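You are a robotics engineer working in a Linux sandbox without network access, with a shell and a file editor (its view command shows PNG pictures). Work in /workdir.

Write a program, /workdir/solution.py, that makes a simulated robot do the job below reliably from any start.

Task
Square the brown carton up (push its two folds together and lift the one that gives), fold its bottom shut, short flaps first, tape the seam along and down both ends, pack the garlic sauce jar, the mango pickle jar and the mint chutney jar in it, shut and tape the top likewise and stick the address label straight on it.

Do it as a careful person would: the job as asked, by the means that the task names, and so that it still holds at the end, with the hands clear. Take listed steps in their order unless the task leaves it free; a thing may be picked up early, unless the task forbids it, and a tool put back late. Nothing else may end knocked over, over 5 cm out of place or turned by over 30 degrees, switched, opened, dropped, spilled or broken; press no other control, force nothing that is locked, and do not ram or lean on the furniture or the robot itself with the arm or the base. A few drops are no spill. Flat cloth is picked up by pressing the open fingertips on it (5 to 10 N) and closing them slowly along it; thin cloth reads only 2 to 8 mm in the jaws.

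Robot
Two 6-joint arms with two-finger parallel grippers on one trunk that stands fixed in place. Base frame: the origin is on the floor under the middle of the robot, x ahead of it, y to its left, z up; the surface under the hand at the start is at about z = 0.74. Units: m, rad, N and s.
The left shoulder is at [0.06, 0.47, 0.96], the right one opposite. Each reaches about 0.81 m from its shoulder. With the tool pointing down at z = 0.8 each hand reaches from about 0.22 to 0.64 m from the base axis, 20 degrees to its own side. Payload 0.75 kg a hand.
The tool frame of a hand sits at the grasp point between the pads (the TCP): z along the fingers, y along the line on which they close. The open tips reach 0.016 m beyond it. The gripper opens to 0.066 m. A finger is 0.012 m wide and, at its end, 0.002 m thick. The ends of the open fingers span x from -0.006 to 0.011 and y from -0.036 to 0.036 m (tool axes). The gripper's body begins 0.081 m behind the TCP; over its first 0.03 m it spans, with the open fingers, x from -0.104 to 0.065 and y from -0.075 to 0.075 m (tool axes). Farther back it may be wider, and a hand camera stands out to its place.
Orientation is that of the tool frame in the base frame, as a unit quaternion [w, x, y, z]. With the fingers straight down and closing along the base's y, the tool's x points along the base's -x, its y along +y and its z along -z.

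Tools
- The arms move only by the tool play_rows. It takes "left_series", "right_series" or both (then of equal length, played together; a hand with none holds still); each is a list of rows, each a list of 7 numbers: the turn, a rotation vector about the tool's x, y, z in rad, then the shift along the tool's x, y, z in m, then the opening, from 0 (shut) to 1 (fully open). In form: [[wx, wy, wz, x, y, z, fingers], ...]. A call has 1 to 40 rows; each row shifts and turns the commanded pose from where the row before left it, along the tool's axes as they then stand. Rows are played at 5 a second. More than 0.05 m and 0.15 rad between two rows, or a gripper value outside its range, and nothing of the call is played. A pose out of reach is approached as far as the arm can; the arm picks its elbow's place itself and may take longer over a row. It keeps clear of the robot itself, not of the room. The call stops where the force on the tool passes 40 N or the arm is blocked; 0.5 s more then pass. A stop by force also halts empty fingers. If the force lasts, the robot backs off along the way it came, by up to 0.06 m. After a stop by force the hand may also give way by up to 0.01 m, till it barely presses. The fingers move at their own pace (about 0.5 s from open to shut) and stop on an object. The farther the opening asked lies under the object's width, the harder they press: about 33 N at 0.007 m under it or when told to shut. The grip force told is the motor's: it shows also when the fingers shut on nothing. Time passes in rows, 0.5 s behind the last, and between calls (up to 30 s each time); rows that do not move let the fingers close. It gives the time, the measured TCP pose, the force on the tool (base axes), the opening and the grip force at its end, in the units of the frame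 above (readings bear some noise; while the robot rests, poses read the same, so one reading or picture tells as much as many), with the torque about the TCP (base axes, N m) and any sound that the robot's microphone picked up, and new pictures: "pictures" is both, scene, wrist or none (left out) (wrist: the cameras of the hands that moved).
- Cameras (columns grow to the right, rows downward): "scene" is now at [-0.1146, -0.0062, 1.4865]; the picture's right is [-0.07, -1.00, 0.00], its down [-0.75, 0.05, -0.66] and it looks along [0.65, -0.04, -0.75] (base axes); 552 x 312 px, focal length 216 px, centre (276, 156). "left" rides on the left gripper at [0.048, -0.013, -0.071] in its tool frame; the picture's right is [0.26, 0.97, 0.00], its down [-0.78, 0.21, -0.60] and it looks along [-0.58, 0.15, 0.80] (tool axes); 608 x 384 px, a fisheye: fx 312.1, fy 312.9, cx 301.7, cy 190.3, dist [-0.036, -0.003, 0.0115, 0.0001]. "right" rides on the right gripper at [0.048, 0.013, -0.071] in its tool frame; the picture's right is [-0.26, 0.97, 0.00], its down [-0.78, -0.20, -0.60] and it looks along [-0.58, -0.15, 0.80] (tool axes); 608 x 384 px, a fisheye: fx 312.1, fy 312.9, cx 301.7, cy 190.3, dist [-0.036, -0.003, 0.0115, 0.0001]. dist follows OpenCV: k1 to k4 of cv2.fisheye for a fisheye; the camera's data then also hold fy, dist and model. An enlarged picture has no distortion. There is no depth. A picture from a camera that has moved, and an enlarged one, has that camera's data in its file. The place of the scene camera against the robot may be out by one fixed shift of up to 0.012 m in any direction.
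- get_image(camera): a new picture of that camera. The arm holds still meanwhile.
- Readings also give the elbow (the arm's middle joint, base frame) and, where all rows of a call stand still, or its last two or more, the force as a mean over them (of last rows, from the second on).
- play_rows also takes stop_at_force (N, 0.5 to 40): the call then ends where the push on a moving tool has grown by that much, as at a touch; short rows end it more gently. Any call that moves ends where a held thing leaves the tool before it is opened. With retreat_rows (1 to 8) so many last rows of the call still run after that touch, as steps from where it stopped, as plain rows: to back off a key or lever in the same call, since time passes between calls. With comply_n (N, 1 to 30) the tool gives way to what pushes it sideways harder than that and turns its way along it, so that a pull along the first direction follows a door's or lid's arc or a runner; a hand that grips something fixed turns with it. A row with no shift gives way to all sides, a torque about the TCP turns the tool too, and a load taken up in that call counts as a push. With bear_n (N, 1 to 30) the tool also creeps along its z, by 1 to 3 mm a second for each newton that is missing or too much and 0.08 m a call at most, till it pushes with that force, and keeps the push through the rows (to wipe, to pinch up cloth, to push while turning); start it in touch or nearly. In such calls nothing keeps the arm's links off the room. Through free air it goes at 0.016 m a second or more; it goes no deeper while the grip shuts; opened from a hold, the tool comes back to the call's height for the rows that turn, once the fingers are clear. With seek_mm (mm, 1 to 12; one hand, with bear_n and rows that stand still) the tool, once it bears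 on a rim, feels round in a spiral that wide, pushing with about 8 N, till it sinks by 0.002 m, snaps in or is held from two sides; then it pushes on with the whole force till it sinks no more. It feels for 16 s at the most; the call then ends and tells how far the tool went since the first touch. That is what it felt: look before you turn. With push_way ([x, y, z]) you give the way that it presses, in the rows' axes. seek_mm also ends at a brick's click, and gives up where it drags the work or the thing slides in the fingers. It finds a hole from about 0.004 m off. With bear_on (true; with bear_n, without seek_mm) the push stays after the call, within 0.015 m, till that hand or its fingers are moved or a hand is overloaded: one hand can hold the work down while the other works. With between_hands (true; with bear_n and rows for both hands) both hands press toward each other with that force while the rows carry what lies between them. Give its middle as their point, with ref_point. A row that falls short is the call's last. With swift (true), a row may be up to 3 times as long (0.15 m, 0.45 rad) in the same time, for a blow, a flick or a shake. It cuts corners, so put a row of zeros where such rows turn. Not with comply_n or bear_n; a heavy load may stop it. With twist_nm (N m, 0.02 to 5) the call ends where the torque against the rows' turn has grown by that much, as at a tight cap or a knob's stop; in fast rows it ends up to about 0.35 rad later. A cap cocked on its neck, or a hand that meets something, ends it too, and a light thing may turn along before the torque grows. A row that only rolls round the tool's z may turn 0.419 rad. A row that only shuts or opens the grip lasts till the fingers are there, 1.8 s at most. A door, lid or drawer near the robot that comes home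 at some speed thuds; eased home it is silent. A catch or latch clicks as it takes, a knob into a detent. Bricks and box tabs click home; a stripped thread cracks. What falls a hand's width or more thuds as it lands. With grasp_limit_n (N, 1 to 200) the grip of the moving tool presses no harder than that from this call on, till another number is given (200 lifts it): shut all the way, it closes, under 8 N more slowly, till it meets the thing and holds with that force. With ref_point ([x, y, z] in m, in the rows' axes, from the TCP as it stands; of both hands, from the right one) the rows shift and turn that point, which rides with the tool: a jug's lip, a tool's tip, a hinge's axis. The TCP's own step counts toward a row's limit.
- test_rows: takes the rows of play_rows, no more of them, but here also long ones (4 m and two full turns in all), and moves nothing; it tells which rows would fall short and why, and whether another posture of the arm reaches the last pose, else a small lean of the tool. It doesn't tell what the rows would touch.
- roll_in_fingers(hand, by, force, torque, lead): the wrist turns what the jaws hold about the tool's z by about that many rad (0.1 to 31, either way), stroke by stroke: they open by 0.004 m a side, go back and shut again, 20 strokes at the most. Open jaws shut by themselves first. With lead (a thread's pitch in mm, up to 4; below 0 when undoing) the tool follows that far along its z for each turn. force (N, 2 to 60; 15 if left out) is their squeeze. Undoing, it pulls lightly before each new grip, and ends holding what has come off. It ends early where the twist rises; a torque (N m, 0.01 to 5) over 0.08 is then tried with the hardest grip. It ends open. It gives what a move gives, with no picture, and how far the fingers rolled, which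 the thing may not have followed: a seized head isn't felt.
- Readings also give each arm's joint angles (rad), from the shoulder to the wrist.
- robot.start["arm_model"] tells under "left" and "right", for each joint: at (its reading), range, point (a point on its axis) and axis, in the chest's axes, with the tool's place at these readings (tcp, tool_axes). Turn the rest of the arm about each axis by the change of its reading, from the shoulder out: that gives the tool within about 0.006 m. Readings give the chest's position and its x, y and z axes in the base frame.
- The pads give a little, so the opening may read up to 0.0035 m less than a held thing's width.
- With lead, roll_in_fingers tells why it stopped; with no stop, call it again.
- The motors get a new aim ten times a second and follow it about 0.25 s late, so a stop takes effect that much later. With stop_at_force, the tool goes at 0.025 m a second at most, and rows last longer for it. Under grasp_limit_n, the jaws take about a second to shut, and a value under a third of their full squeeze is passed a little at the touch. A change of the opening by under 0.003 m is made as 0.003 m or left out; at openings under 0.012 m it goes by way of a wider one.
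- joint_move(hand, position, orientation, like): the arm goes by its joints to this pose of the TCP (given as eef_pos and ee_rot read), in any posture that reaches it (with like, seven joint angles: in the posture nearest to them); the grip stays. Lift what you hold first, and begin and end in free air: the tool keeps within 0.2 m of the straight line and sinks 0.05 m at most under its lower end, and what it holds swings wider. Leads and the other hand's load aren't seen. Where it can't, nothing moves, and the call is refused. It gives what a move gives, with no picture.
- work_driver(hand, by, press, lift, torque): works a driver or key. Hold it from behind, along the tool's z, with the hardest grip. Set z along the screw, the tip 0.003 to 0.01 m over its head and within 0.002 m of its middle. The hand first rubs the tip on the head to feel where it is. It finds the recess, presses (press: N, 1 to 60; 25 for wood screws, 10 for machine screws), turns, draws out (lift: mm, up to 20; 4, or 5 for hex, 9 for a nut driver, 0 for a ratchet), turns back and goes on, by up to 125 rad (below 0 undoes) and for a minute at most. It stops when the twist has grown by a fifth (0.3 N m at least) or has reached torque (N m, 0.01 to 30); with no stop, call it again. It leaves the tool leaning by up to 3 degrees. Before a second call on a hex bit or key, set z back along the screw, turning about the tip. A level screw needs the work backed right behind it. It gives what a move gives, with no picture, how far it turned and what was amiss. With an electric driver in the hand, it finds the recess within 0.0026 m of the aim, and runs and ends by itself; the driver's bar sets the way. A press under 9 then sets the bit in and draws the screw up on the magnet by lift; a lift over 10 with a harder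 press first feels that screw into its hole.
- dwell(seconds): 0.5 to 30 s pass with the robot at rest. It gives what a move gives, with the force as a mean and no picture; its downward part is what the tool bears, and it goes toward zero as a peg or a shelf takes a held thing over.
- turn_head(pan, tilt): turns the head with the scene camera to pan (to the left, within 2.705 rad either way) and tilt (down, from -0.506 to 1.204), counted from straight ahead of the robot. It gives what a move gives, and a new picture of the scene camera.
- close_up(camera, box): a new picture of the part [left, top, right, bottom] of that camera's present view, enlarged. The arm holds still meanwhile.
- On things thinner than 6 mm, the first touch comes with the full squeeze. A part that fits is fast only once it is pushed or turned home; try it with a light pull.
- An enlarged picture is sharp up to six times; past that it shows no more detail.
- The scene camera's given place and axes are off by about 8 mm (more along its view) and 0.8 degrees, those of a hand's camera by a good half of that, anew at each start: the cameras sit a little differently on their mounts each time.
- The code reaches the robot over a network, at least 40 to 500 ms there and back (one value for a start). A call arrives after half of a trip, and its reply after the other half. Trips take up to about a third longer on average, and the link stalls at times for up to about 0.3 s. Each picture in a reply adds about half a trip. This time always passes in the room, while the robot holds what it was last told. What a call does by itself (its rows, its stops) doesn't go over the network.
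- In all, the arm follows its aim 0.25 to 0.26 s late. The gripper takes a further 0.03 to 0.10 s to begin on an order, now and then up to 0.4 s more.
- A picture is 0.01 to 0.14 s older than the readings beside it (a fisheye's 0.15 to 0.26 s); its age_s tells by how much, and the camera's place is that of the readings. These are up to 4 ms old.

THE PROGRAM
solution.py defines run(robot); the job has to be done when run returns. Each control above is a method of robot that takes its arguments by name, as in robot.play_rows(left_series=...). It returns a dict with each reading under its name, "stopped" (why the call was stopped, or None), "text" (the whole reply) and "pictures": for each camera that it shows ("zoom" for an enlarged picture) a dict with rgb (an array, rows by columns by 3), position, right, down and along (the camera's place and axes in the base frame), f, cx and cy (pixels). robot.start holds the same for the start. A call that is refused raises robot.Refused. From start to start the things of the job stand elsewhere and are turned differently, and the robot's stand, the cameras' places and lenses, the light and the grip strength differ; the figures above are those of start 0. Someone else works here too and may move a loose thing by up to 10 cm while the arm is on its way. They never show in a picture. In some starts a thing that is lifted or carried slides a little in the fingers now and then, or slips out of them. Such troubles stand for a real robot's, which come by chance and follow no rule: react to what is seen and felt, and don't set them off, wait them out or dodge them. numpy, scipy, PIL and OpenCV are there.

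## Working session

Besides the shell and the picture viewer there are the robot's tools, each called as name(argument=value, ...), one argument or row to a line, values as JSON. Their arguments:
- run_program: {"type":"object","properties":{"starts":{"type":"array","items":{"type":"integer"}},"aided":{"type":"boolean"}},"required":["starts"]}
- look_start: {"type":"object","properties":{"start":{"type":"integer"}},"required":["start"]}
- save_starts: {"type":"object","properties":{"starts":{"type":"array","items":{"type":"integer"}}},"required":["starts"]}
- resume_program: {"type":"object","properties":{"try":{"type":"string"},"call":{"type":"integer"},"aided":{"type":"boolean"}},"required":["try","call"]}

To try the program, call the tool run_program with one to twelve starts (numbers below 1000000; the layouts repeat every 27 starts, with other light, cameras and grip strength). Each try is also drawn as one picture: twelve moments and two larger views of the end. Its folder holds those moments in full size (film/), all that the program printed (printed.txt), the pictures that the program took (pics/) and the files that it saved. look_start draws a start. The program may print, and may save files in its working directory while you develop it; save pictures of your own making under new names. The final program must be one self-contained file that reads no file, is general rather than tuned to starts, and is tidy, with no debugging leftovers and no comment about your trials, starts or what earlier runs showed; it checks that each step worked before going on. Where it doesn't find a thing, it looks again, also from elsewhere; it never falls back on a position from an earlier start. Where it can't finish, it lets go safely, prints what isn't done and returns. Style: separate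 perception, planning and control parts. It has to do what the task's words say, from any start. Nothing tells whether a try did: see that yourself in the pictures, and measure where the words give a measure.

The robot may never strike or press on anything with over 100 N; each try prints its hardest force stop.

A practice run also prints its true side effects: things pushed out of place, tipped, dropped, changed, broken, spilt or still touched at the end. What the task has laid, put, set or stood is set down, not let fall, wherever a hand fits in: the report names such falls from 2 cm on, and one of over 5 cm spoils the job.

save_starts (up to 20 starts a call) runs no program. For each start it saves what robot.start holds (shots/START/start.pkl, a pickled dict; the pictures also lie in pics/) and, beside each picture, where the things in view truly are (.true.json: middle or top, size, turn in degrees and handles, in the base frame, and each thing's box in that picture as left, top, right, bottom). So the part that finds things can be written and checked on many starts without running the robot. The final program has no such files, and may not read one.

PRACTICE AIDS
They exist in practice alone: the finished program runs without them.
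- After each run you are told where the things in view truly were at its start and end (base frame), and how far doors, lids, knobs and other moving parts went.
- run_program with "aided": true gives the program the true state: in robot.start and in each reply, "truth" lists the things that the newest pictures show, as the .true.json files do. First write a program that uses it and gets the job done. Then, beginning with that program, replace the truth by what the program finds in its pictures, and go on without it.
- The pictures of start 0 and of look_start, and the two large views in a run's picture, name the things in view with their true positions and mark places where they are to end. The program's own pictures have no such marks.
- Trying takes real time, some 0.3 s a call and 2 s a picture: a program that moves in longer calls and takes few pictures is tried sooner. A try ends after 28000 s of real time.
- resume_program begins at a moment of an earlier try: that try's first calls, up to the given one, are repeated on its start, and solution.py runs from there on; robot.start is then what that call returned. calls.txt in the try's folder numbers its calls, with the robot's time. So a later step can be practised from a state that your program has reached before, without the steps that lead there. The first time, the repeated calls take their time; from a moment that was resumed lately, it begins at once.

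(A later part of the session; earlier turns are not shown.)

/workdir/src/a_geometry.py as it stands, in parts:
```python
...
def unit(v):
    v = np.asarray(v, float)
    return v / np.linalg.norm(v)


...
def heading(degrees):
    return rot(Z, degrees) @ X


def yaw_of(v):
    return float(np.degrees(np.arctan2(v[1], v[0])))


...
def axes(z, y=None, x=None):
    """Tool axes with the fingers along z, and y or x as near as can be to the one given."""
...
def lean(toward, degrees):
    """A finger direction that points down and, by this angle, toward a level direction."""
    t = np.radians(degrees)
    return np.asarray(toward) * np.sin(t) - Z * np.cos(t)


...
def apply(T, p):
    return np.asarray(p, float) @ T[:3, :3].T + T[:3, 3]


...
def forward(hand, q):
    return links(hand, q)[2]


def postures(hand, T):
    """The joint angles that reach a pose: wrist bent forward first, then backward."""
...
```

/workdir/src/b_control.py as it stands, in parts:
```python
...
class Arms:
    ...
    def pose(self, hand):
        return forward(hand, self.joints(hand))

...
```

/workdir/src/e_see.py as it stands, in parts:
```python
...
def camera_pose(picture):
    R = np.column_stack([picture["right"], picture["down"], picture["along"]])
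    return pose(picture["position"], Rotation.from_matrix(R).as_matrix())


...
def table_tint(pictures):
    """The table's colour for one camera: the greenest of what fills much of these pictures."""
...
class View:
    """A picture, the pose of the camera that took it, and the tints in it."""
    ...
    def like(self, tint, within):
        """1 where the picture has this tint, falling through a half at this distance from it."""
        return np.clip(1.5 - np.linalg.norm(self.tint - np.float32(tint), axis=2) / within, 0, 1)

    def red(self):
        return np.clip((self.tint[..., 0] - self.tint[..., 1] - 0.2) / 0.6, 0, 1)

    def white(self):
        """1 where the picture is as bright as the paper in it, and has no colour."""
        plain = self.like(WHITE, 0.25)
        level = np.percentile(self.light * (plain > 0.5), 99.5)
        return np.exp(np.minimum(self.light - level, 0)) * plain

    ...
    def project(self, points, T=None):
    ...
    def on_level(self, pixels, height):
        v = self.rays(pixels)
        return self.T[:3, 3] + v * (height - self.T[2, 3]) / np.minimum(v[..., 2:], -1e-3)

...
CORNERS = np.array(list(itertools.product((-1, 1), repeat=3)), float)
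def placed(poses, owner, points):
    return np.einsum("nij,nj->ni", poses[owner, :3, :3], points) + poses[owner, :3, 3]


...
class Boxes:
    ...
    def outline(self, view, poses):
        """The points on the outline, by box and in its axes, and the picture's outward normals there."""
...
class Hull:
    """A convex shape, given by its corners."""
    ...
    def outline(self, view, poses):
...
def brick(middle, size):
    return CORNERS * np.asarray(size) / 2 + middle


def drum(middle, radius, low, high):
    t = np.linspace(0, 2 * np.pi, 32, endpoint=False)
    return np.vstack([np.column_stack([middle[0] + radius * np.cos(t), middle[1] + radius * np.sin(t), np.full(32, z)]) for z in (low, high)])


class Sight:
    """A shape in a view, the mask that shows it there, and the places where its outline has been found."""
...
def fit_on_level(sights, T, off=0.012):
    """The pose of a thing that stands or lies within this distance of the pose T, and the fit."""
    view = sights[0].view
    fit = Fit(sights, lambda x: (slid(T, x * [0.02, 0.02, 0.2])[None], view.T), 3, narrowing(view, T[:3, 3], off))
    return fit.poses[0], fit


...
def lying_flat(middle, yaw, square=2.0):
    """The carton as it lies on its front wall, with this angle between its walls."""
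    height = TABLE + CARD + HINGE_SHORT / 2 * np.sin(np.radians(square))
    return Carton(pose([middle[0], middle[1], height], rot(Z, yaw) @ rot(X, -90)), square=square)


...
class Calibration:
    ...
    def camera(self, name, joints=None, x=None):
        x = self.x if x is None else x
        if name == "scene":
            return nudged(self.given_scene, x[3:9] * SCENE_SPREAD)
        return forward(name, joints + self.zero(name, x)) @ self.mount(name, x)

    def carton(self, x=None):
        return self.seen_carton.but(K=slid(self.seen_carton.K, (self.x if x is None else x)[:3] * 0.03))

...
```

View /workdir/tmp/m.png

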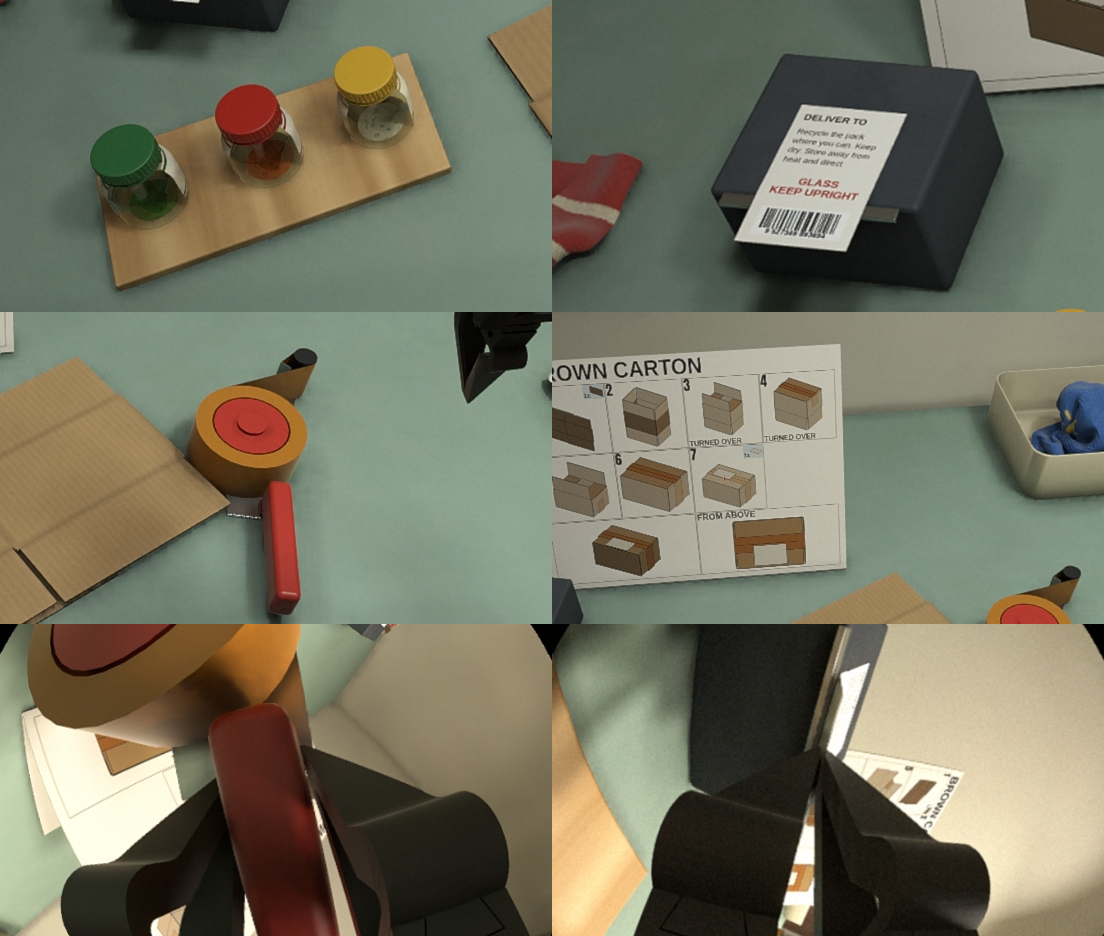

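```bash
cd /workdir && cat > tmp/ds.py <<'E'
import sys;sys.path.insert(0,'/workdir/src')
from e_see import *
import pickle,copy,glob,json
np.set_printoptions(precision=4,suppress=True,linewidth=190)
NS=(102,103,104,105,106,107,108,109,111,112)
def load(n):
    """dataset, view maker, gauge (truth -> calibrated frame)"""
    d=pickle.load(open(f'/workdir/runs/081_start{n}/cal.pkl','rb'));t=d['truth'];cal=pickle.load(open(f'/workdir/tmp/cal{n}.pkl','rb'))
    tc=t['brown carton'];TK=lying_flat(np.array(tc['centre'])+0.07*heading(tc['yaw']),tc['yaw'])
    D=cal.camera('scene')@np.linalg.inv(cal.given_scene);tint=table_tint([d['over']])
    return d,lambda k:View(d[k],D@camera_pose(d[k]),tint),cal.carton().K@np.linalg.inv(TK.K),cal
def overlay(v,sights,poses,scale=1):
    im=cv2.resize(v.rgb,None,fx=scale,fy=scale,interpolation=cv2.INTER_CUBIC).copy()
    for s in sights:
        o,p,_=s.shape.outline(v,poses)
        for x,y in ((v.project(placed(poses,o,p))+0.5)*scale-0.5).round().astype(int):
            if 0<=x<im.shape[1] and 0<=y<im.shape[0]:im[y,x]=(0,255,255)
    return im
def show(ims,cols,name='/workdir/tmp/m.png'):
    H=max(i.shape[0] for i in ims);W=max(i.shape[1] for i in ims);ims=[np.pad(i,((0,H-i.shape[0]),(0,W-i.shape[1]),(0,0))) for i in ims];ims+=[ims[0]*0]*(-len(ims)%cols)
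    cv2.imwrite(name,np.vstack([np.hstack(ims[i:i+cols]) for i in range(0,len(ims),cols)])[...,::-1])
def picture(path):
    j=json.load(open(path[:-4]+'.json'));j['rgb']=cv2.imread(path)[...,::-1].copy();return j
E
cat > tmp/g1.py <<'E'
from ds import *
def rounded(middle,size,r):
    ball=np.array([unit(v) for v in itertools.product((0,0.5,1),repeat=3) if any(v)])
    return np.vstack([middle+c*(np.array(size)/2-r+r*ball) for c in CORNERS])
def shapes(p):
    return drum((0.0347,0.008),p[0],0.021,0.022),rounded(np.array([p[1],p[2],p[3]]),p[4:7],p[7])
def cost(p,data,show_=False):
    es=[];ims=[]
    for v,T in data:
        a,b=shapes(p);S=[Sight(v,Hull(a),v.red(),False),Sight(v,Hull(b),v.red(),False)]
        U,f=fit_on_level(S,T,0.008);es.append(np.mean(np.minimum(f.errors**2,4)))
        if show_:print(((U-T)[:2,3]*1e3).round(1),round(yaw_of(U[:3,0])-yaw_of(T[:3,0]),1),'share %.2f rms %.2f'%(f.share,es[-1]**.5));ims.append(overlay(v,S,U[None],2)[:,300:850])
    if show_:show(ims[:2],2)
    return np.mean(es)
data=[]
for n in NS:
    d,V,G,cal=load(n);t=d['truth']['red tape gun'];data.append((V('gun'),G@pose(t['centre'],rot(Z,t['yaw']))))
p=np.array([0.038,-0.089,-0.017,0,0.128,0.022,0.03,0.004])
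best=cost(p,data[:5])
for step in (0.002,0.001,0.0005):
    for i in range(8):
        for s in (1,-1):
            for _ in range(4):
                q=p.copy();q[i]+=s*step;c=cost(q,data[:5])
                if c<best:best,p=c,q
                else:break
    print(p,best)
cost(p,data,True)
E
cd tmp && time python3 g1.py
```

```text
[ 0.04  -0.087 -0.021  0.     0.128  0.022  0.03   0.004] 0.7393207969515472
[ 0.041 -0.086 -0.021  0.     0.128  0.022  0.03   0.004] 0.6633192913675177
[ 0.0415 -0.086  -0.0215  0.      0.128   0.0215  0.031   0.004 ] 0.5987789285783034
[0.2 3.2] -0.1 share 0.60 rms 0.75
[1.8 3.9] 0.7 share 0.63 rms 0.72
[3.8 5. ] 0.2 share 0.48 rms 0.84
[2.9 4.9] 0.4 share 0.47 rms 0.81
[-1.9  4.1] -0.7 share 0.69 rms 0.74
[-0.3  4.8] 0.1 share 0.60 rms 0.75
[-5.5  3.5] -0.8 share 0.69 rms 0.78
[-1.   3.7] -0.1 share 0.66 rms 0.85
[-1.4  5.1] -0.8 share 0.49 rms 0.93
[1.7 4.1] 0.2 share 0.54 rms 0.82
real	0m6.369s
user	0m5.682s
sys	0m0.297s
```

View /workdir/tmp/m.png

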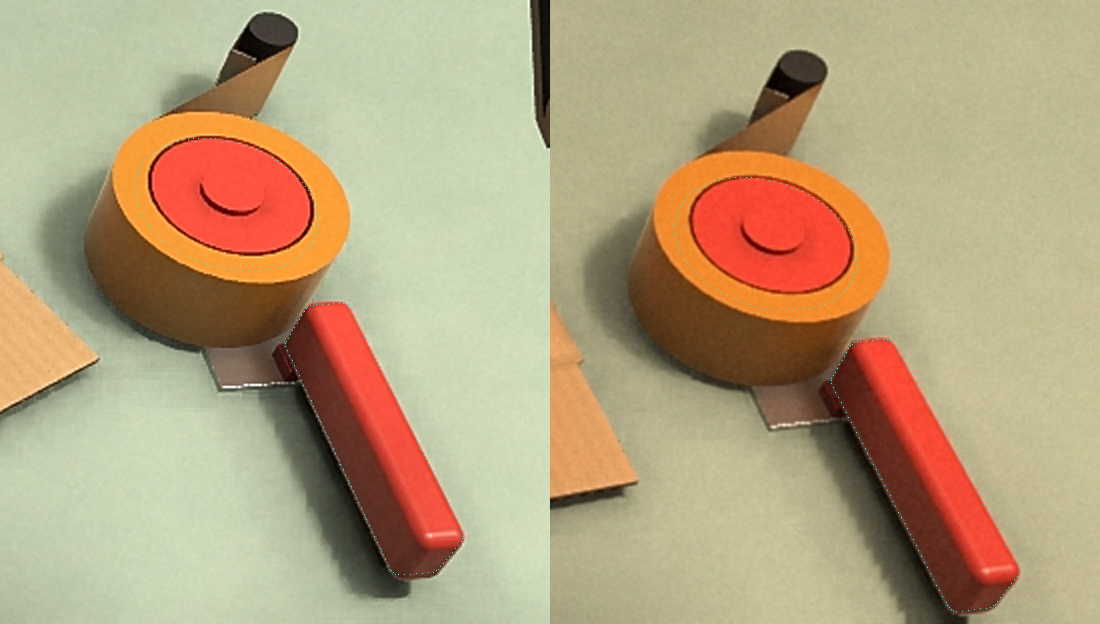

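```bash
cd /workdir/tmp && python3 - <<'E'
import re
s=open('g1.py').read()
s=s.replace("return drum((0.0347,0.008),p[0],0.021,0.022),rounded(np.array([p[1],p[2],p[3]]),p[4:7],p[7])","return drum(p[1:3],p[0],p[3]-0.0002,p[3]),rounded(np.array([-0.089,-0.017,0]),p[4:7],p[7])")
s=s.replace("p=np.array([0.038,-0.089,-0.017,0,0.128,0.022,0.03,0.004])","p=np.array([0.034,0.0347,0.008,0.022,0.128,0.0215,0.031,0.004])")
s=s.replace("es.append(np.mean(np.minimum(f.errors**2,4)))","es.append(np.mean(np.minimum(f.errors**2,4))+4*(1-f.share))").replace("data[:5]","data").replace("(0.002,0.001,0.0005)","(0.002,0.001,0.0005,0.0003,0.0003)")
open('g1.py','w').write(s)
E
time python3 g1.py
```

```text
[0.036  0.0367 0.008  0.022  0.128  0.0215 0.031  0.004 ] 1.0827559102722766
[0.037  0.0367 0.008  0.022  0.128  0.0215 0.031  0.004 ] 0.7467860340928384
[0.037  0.0367 0.0085 0.022  0.1285 0.021  0.0315 0.004 ] 0.7058439356564203
[0.037  0.0364 0.0085 0.0223 0.1285 0.0204 0.0321 0.004 ] 0.6792412381964708
[0.037  0.0364 0.0085 0.0223 0.1288 0.0198 0.0324 0.004 ] 0.6727222758832185
[ 3. -1.] 0.1 share 0.90 rms 0.69
[ 4.9 -0.6] 0.6 share 0.93 rms 0.78
[5.6 0.1] 0.6 share 0.78 rms 1.03
[ 4.6 -0.1] 0.7 share 0.77 rms 1.08
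[1.3 0.2] -0.5 share 0.97 rms 0.45
[2.5 0.4] 0.3 share 0.90 rms 0.73
[-1.6  0.1] -0.7 share 0.97 rms 0.51
[3.4 0.2] -0.3 share 0.96 rms 0.75
[0.2 0.5] -0.4 share 0.78 rms 1.01
[ 3.5 -0.3] 0.5 share 0.83 rms 0.90
real	0m16.469s
user	0m15.818s
sys	0m0.239s
```

View /workdir/tmp/m.png

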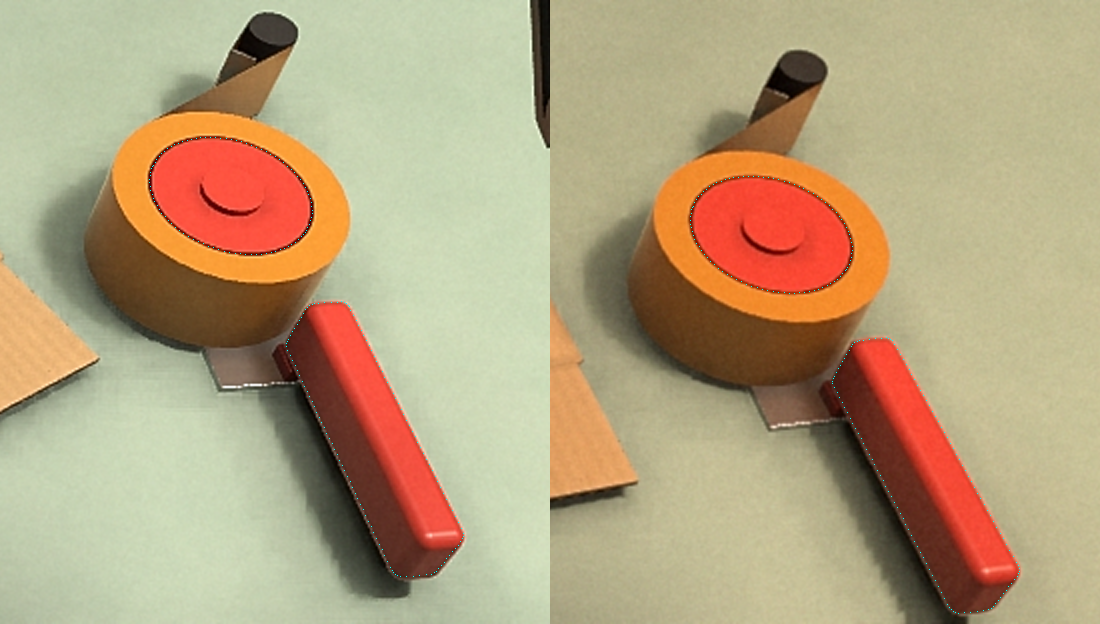

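```bash
cd /workdir/tmp && cat > g2.py <<'E'
from ds import *
def fitdims(name,p,data,shapes,mask,dark=False,off=0.008,steps=(0.002,0.001,0.0005)):
    def cost(p,show_=False):
        es=[];ims=[]
        for v,T,m in data:
            S=[Sight(v,Hull(a),m,dark) for a in shapes(p)]
            U,f=fit_on_level(S,T,off);es.append(np.mean(np.minimum(f.errors**2,4))+4*(1-f.share) if len(f.errors) else 9)
            if show_:print(' ',((U-T)[:2,3]*1e3).round(1),round(yaw_of(U[:3,0])-yaw_of(T[:3,0]),1),'%.2f'%f.share,end=';');ims.append(overlay(v,S,U[None],1))
        return ims if show_ else np.mean(es)
    best=cost(p)
    for step in steps:
        for i in range(len(p)):
            for s in (1,-1):
                for _ in range(6):
                    q=p.copy();q[i]+=s*step;c=cost(q)
                    if c<best:best,p=c,q
                    else:break
    print('\n',name,p,best);return cost(p,True)
D=[load(n) for n in NS];ims=[]
for name,tint in LIDS.items():
    data=[]
    for d,V,G,cal in D:
        t=d['truth'][name];v=V('jars');data.append((v,G@pose(np.array(t['centre'])-0.033*Z,np.eye(3)),v.like(tint,0.4)))
    ims+=fitdims(name,np.array([0.02,0.054]),data,lambda p:[drum((0,0),p[0],p[1],0.066)],None)[:1]
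data=[]
for d,V,G,cal in D:
    t=d['truth']['address label'];v=V('label');data.append((v,G@pose(t['centre'],rot(Z,t['yaw']+90)),v.white()))
ims+=fitdims('label',np.array([0.1,0.062]),data,lambda p:[brick((0,0,0),(p[0],p[1],0.0002))],None)[:1]
data=[]
for d,V,G,cal in D:
    t=d['truth']['carton leaflet'];v=V('over');data.append((v,G@pose([*t['centre'][:2],TABLE],rot(Z,t['yaw']+90)),v.white()))
ims+=fitdims('leaflet',np.array([0.04,0.21,0.265]),data,lambda p:[np.array([[x,s*p[1],z] for x,z in((-0.0965,0),(p[0],p[2])) for s in(1,-1)])],None,off=0.03,steps=(0.01,0.005,0.002))[:2]
show(ims,2)
E
time python3 g2.py
```

```text
 garlic sauce jar [0.02  0.053] 0.43781256614435565
  [-1.8 -2.4] 0.8 1.00;  [-2.8 -3.4] -6.3 0.86;  [-3.9 -0.4] -5.8 0.93;  [-2.5 -3.1] -4.1 1.00;  [-0.8 -1.8] -1.1 0.99;  [-0.6 -0.1] 4.6 1.00;  [ 0.7 -1.8] 0.3 0.99;  [-2.8 -2.9] 1.9 1.00;  [ 0.9 -0.7] -4.3 0.99;  [-3.1 -2.8] 2.0 0.85;
 mango pickle jar [0.02   0.0525] 0.937875166639724
  [-1.7 -2.3] -11.7 0.85;  [-3.7 -3. ] 16.7 0.80;  [-3.7 -1.6] 12.1 0.86;  [-1.3 -2.3] 18.4 0.85;  [-0.6 -1.4] -12.7 0.88;  [-0.3  0.7] -10.6 0.84;  [ 0.5 -1.1] -11.7 0.92;  [-1.7 -1.5] 16.7 0.82;  [0.6 0. ] -33.4 0.92;  [-2.9 -3.5] 17.3 0.76;
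 mint chutney jar [0.02  0.052] 0.7781493502433363
  [-0.5 -1.8] 8.8 0.86;  [-4.  -3.4] 13.4 0.96;  [-4.3 -1.5] 0.1 1.00;  [-1.7 -2.3] 9.0 0.86;  [-0.4 -1.4] 8.3 0.86;  [-0.   1.3] -2.4 0.84;  [ 0.4 -0.8] -2.1 0.92;  [-1.3 -2. ] 13.8 0.78;  [0.6 0.3] 7.6 0.92;  [-3.6 -4.1] 0.6 0.99;
 label [0.101 0.062] 0.08800118294241596
  [-1.  -0.9] 0.7 1.00;  [-3.9 -1.9] 1.0 0.99;  [-3.8 -0.2] 0.4 1.00;  [-1.8 -0.9] 1.0 1.00;  [ 0.2 -1.3] -0.1 1.00;  [ 0.7 -0.5] 0.5 0.99;  [ 1.2 -1.5] -0.3 1.00;  [-1.5 -1.3] 0.2 1.00;  [ 1.  -1.2] -0.2 1.00;  [-3.2 -2.6] 0.7 1.00;
 leaflet [0.052 0.195 0.265] 3.468934185404057
  [-15.6  15.3] 1.2 0.17;  [-57.5  16.3] 7.7 0.26;  [ 3.4 20.3] 0.1 0.18;  [-11.2  17. ] 1.2 0.18;  [-2.7 14.6] 0.7 0.17;  [-1.1 16.5] 0.5 0.15;  [ 6.5 13.8] -0.5 0.14;  [ 3.6 16.3] 0.9 0.16;  [ 3.3 14.6] 0.2 0.17;  [ 5.7 16.5] 0.7 0.16;
real	0m9.167s
user	0m8.846s
sys	0m0.284s
```

View /workdir/tmp/m.png

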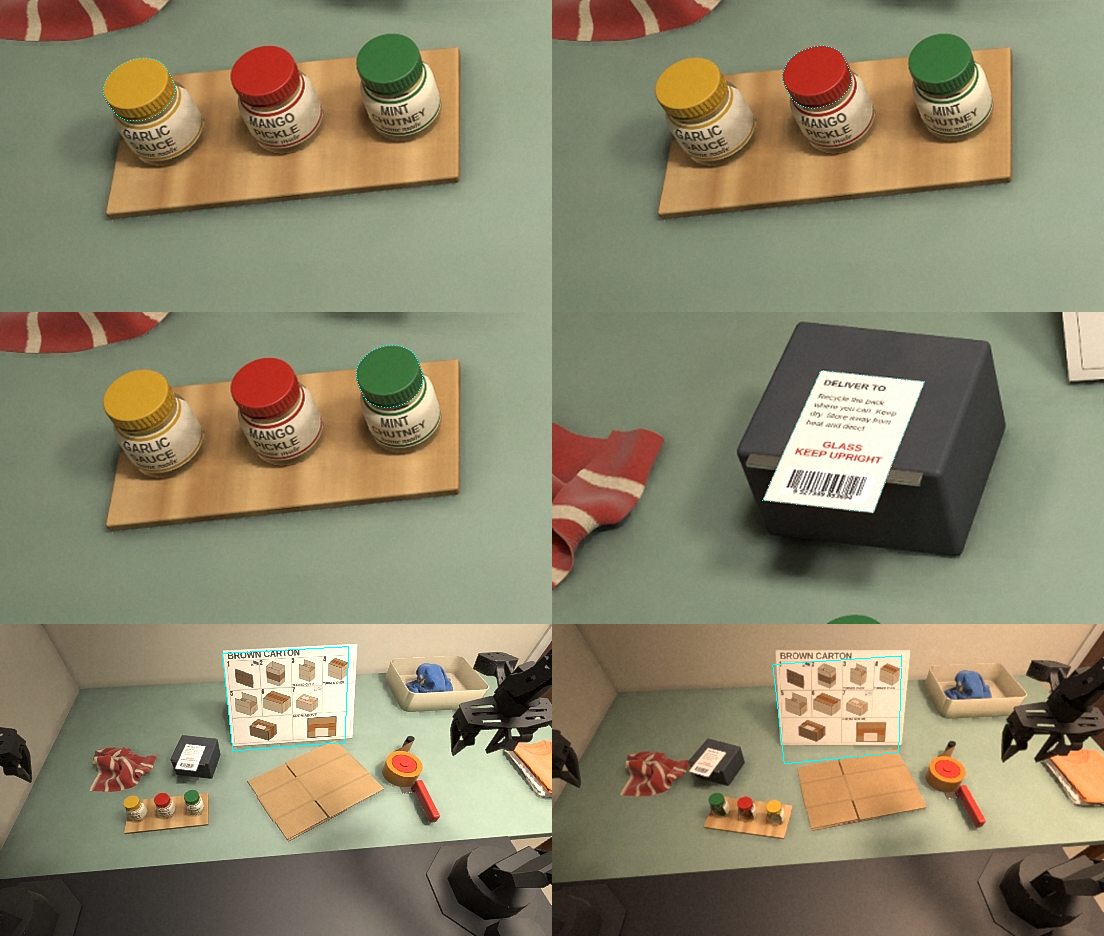

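```bash
cd /workdir/tmp && python3 - <<'E'
from ds import *
d,V,G,cal=load(102);v=V('over');t=d['truth']['carton leaflet'];T=np.linalg.inv(G@pose([*t['centre'][:2],TABLE],rot(Z,t['yaw']+90)))
print(apply(T,v.on_level(np.array([[232,121],[353,116.]]),0.74)),apply(T,v.on_level(np.array([[223,24],[357,20.]]),1.005)))
show([np.uint8(255*V('over').white())[...,None].repeat(3,2) for d,V,G,cal in map(load,(102,103,104,111))],2)
E
```

```text
[[-0.0897  0.209   0.    ]
 [-0.1022 -0.2141  0.    ]] [[ 0.0621  0.2082  0.265 ]
 [ 0.0508 -0.2088  0.265 ]]
```

View /workdir/tmp/m.png

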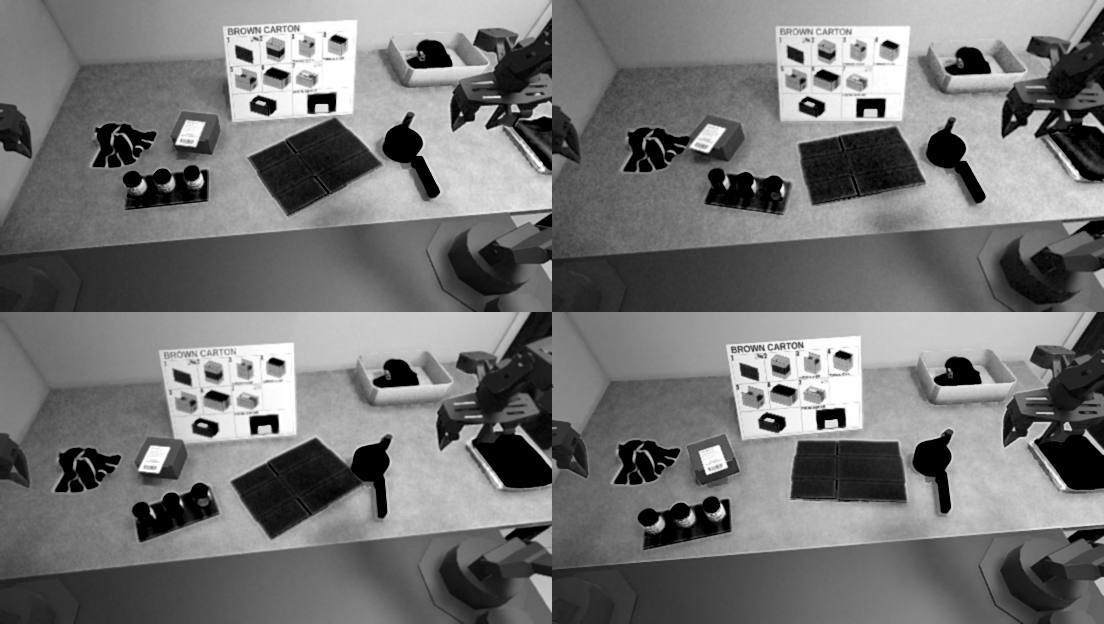

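```bash
cd /workdir/tmp && python3 - <<'E'
from ds import *
ZERO0={'left':np.radians([-0.1,-0.3,0.3,-0.4,0.1,-2.0]),'right':np.radians([-1.7,-0.6,0.5,4.6,-0.2,-1.8])}
u=heading(-69);C=np.array([0.442,-0.068,0.74]);a=np.cross(Z,u)
for h,P,R,S in (('left',C-0.105*u,axes(lean(u,12),x=-u),[-0.006,0,TIP]),('right',C+0.245*u,axes(lean(-u,20),y=-u),[0,-0.033,TIP]),('right',C+0.26*u+0.15*Z,axes(lean(-u,53),y=-u),[0,-0.033,TIP])):
    T=put(S,P,R);q=postures(h,T)[0];U=forward(h,q+ZERO0[h]);z=U[:3,2]
    print(h,q.round(2),'lean along u %.1f across %.1f'%(np.degrees(np.arctan2(z@u,-z[2])),np.degrees(np.arctan2(z@a,-z[2]))),'tip err',((apply(U,S)-P)@np.column_stack([u,a,Z])*1e3).round(1),'y',U[:3,1]@np.column_stack([u,a,Z]))
E
grep -n "left the tool" -r ../runs/0[45]*/printed.txt | head -3; head -30 ../runs/077_start0/calls.txt | cut -c1-150; tail -3 ../runs/077_start0/calls.txt | cut -c1-200; cat ../runs/081_start102/solution.py; head -12 ../runs/081_start102/calls.txt | cut -c1-160
```

```text
left [ 0.88  0.83  1.33  0.1   0.78 -0.39] lean along u 11.8 across 0.2 tip err [-1.8  1.3  1.2] y [0.0365 0.9993 0.012 ]
right [ 0.27  0.8   1.38  0.41  1.04 -0.32] lean along u -23.6 across 2.5 tip err [1.3 4.3 6.3] y [-0.9153  0.0353  0.4013]
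right [ 0.03  0.74  1.16  0.86  1.63 -0.46] lean along u -57.0 across 6.7 tip err [ 4.1  7.6 14.2] y [-0.5463 -0.0223  0.8373]
../runs/050_start0/printed.txt:11:HALTED stopped in row 1 (right hand): the held thing left the tool; the commanded pose is now the measured one
../runs/053_start0/printed.txt:11:HALTED stopped in row 3 (right hand): the held thing left the tool; the commanded pose is now the measured one
1 0.9 s joint_move
2 1.8 s joint_move
3 4.6 s play_rows
4 6.3 s play_rows
5 7.8 s play_rows
6 8.8 s play_rows
7 9.9 s play_rows
8 11.2 s play_rows
9 12.4 s play_rows
10 13.7 s play_rows
11 14.6 s play_rows
12 16.4 s play_rows
13 17.3 s play_rows
14 17.5 s get_image
15 17.7 s get_image
16 18.9 s play_rows
17 20.1 s play_rows
18 21.2 s play_rows
19 22.3 s play_rows
20 22.4 s close_up
21 22.6 s get_image
22 22.9 s get_image
23 24.6 s play_rows
24 26.3 s play_rows
25 28.1 s play_rows
26 29.8 s play_rows
27 31.5 s play_rows
28 33.2 s play_rows
29 48.9 s dwell
30 50.8 s play_rows
448 865.7 s get_image
449 865.9 s close_up
450 870.3 s play_rows
import sys
sys.path.insert(0,'/workdir')
from dev import *
def run(robot):
    b=Dev(robot);b.verbose=False;tab=TrueTable(b,Carton(lying_flat([0.45,-0.1],-90),square=2.0));w=Worker(b,tab)
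    M={}
    for h in HANDS:
        c=robot.start['pictures'][h];M[h]=np.linalg.inv(b.pose(h))@View(c).given
    w.home()
    b.take(robot.turn_head(pan=-0.1,tilt=0.9));b.scene=b.reading['pictures']['scene'];D=dict(scene=b.scene,q={h:b.joints(h) for h in HANDS})
    z=lambda P,half:b.zoom(np.array(P,float),half)['pictures']['zoom']
    D['over']=z([0.48,-0.08,0.76],0.85)
    c=b.truth['brown carton'];u=heading(c['yaw']);P=np.array(c['centre'])+0.07*u
    D['carton']=z(P,0.32);D['jars']=z(b.truth['preserves board']['centre'],0.2);D['label']=z(b.truth['address label']['centre'],0.16)
    D['gun']=z(b.truth['red tape gun']['centre'] if 'red tape gun' in b.truth else P-0.35*Y,0.28)
    D['leaflet']=z(b.truth['carton leaflet']['centre'] if 'carton leaflet' in b.truth else P+0.3*X+0.1*Z,0.4)
    tab.carton=Carton(lying_flat(P,c['yaw']),square=2.0);tab.jars={k:np.array(t['centre'])-0.033*Z for k,t in b.truth.items() if k.endswith(' jar')}
    data=[]
    for h in HANDS:
        for q in plan_views(h,M[h],P,tab.blocks()+[standing(P,c['yaw'],[0.36,0.25,0.05])],w.balls(OTHER[h])):
            w.go(**{h:q});b.take(robot.dwell(seconds=0.5));data.append((h,b.joints(h),b.pic(h),b.pose(h)))
        w.home(h)
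    pickle.dump(dict(D,data=data,truth=b.truth),open('cal.pkl','wb'))
1 0.9 s joint_move
2 1.8 s joint_move
3 5.2 s play_rows
4 6.5 s turn_head
5 6.8 s close_up
6 7.1 s close_up
7 7.4 s close_up
8 7.8 s close_up
9 8.1 s close_up
10 8.4 s close_up
11 14.7 s play_rows
12 15.9 s dwell
```

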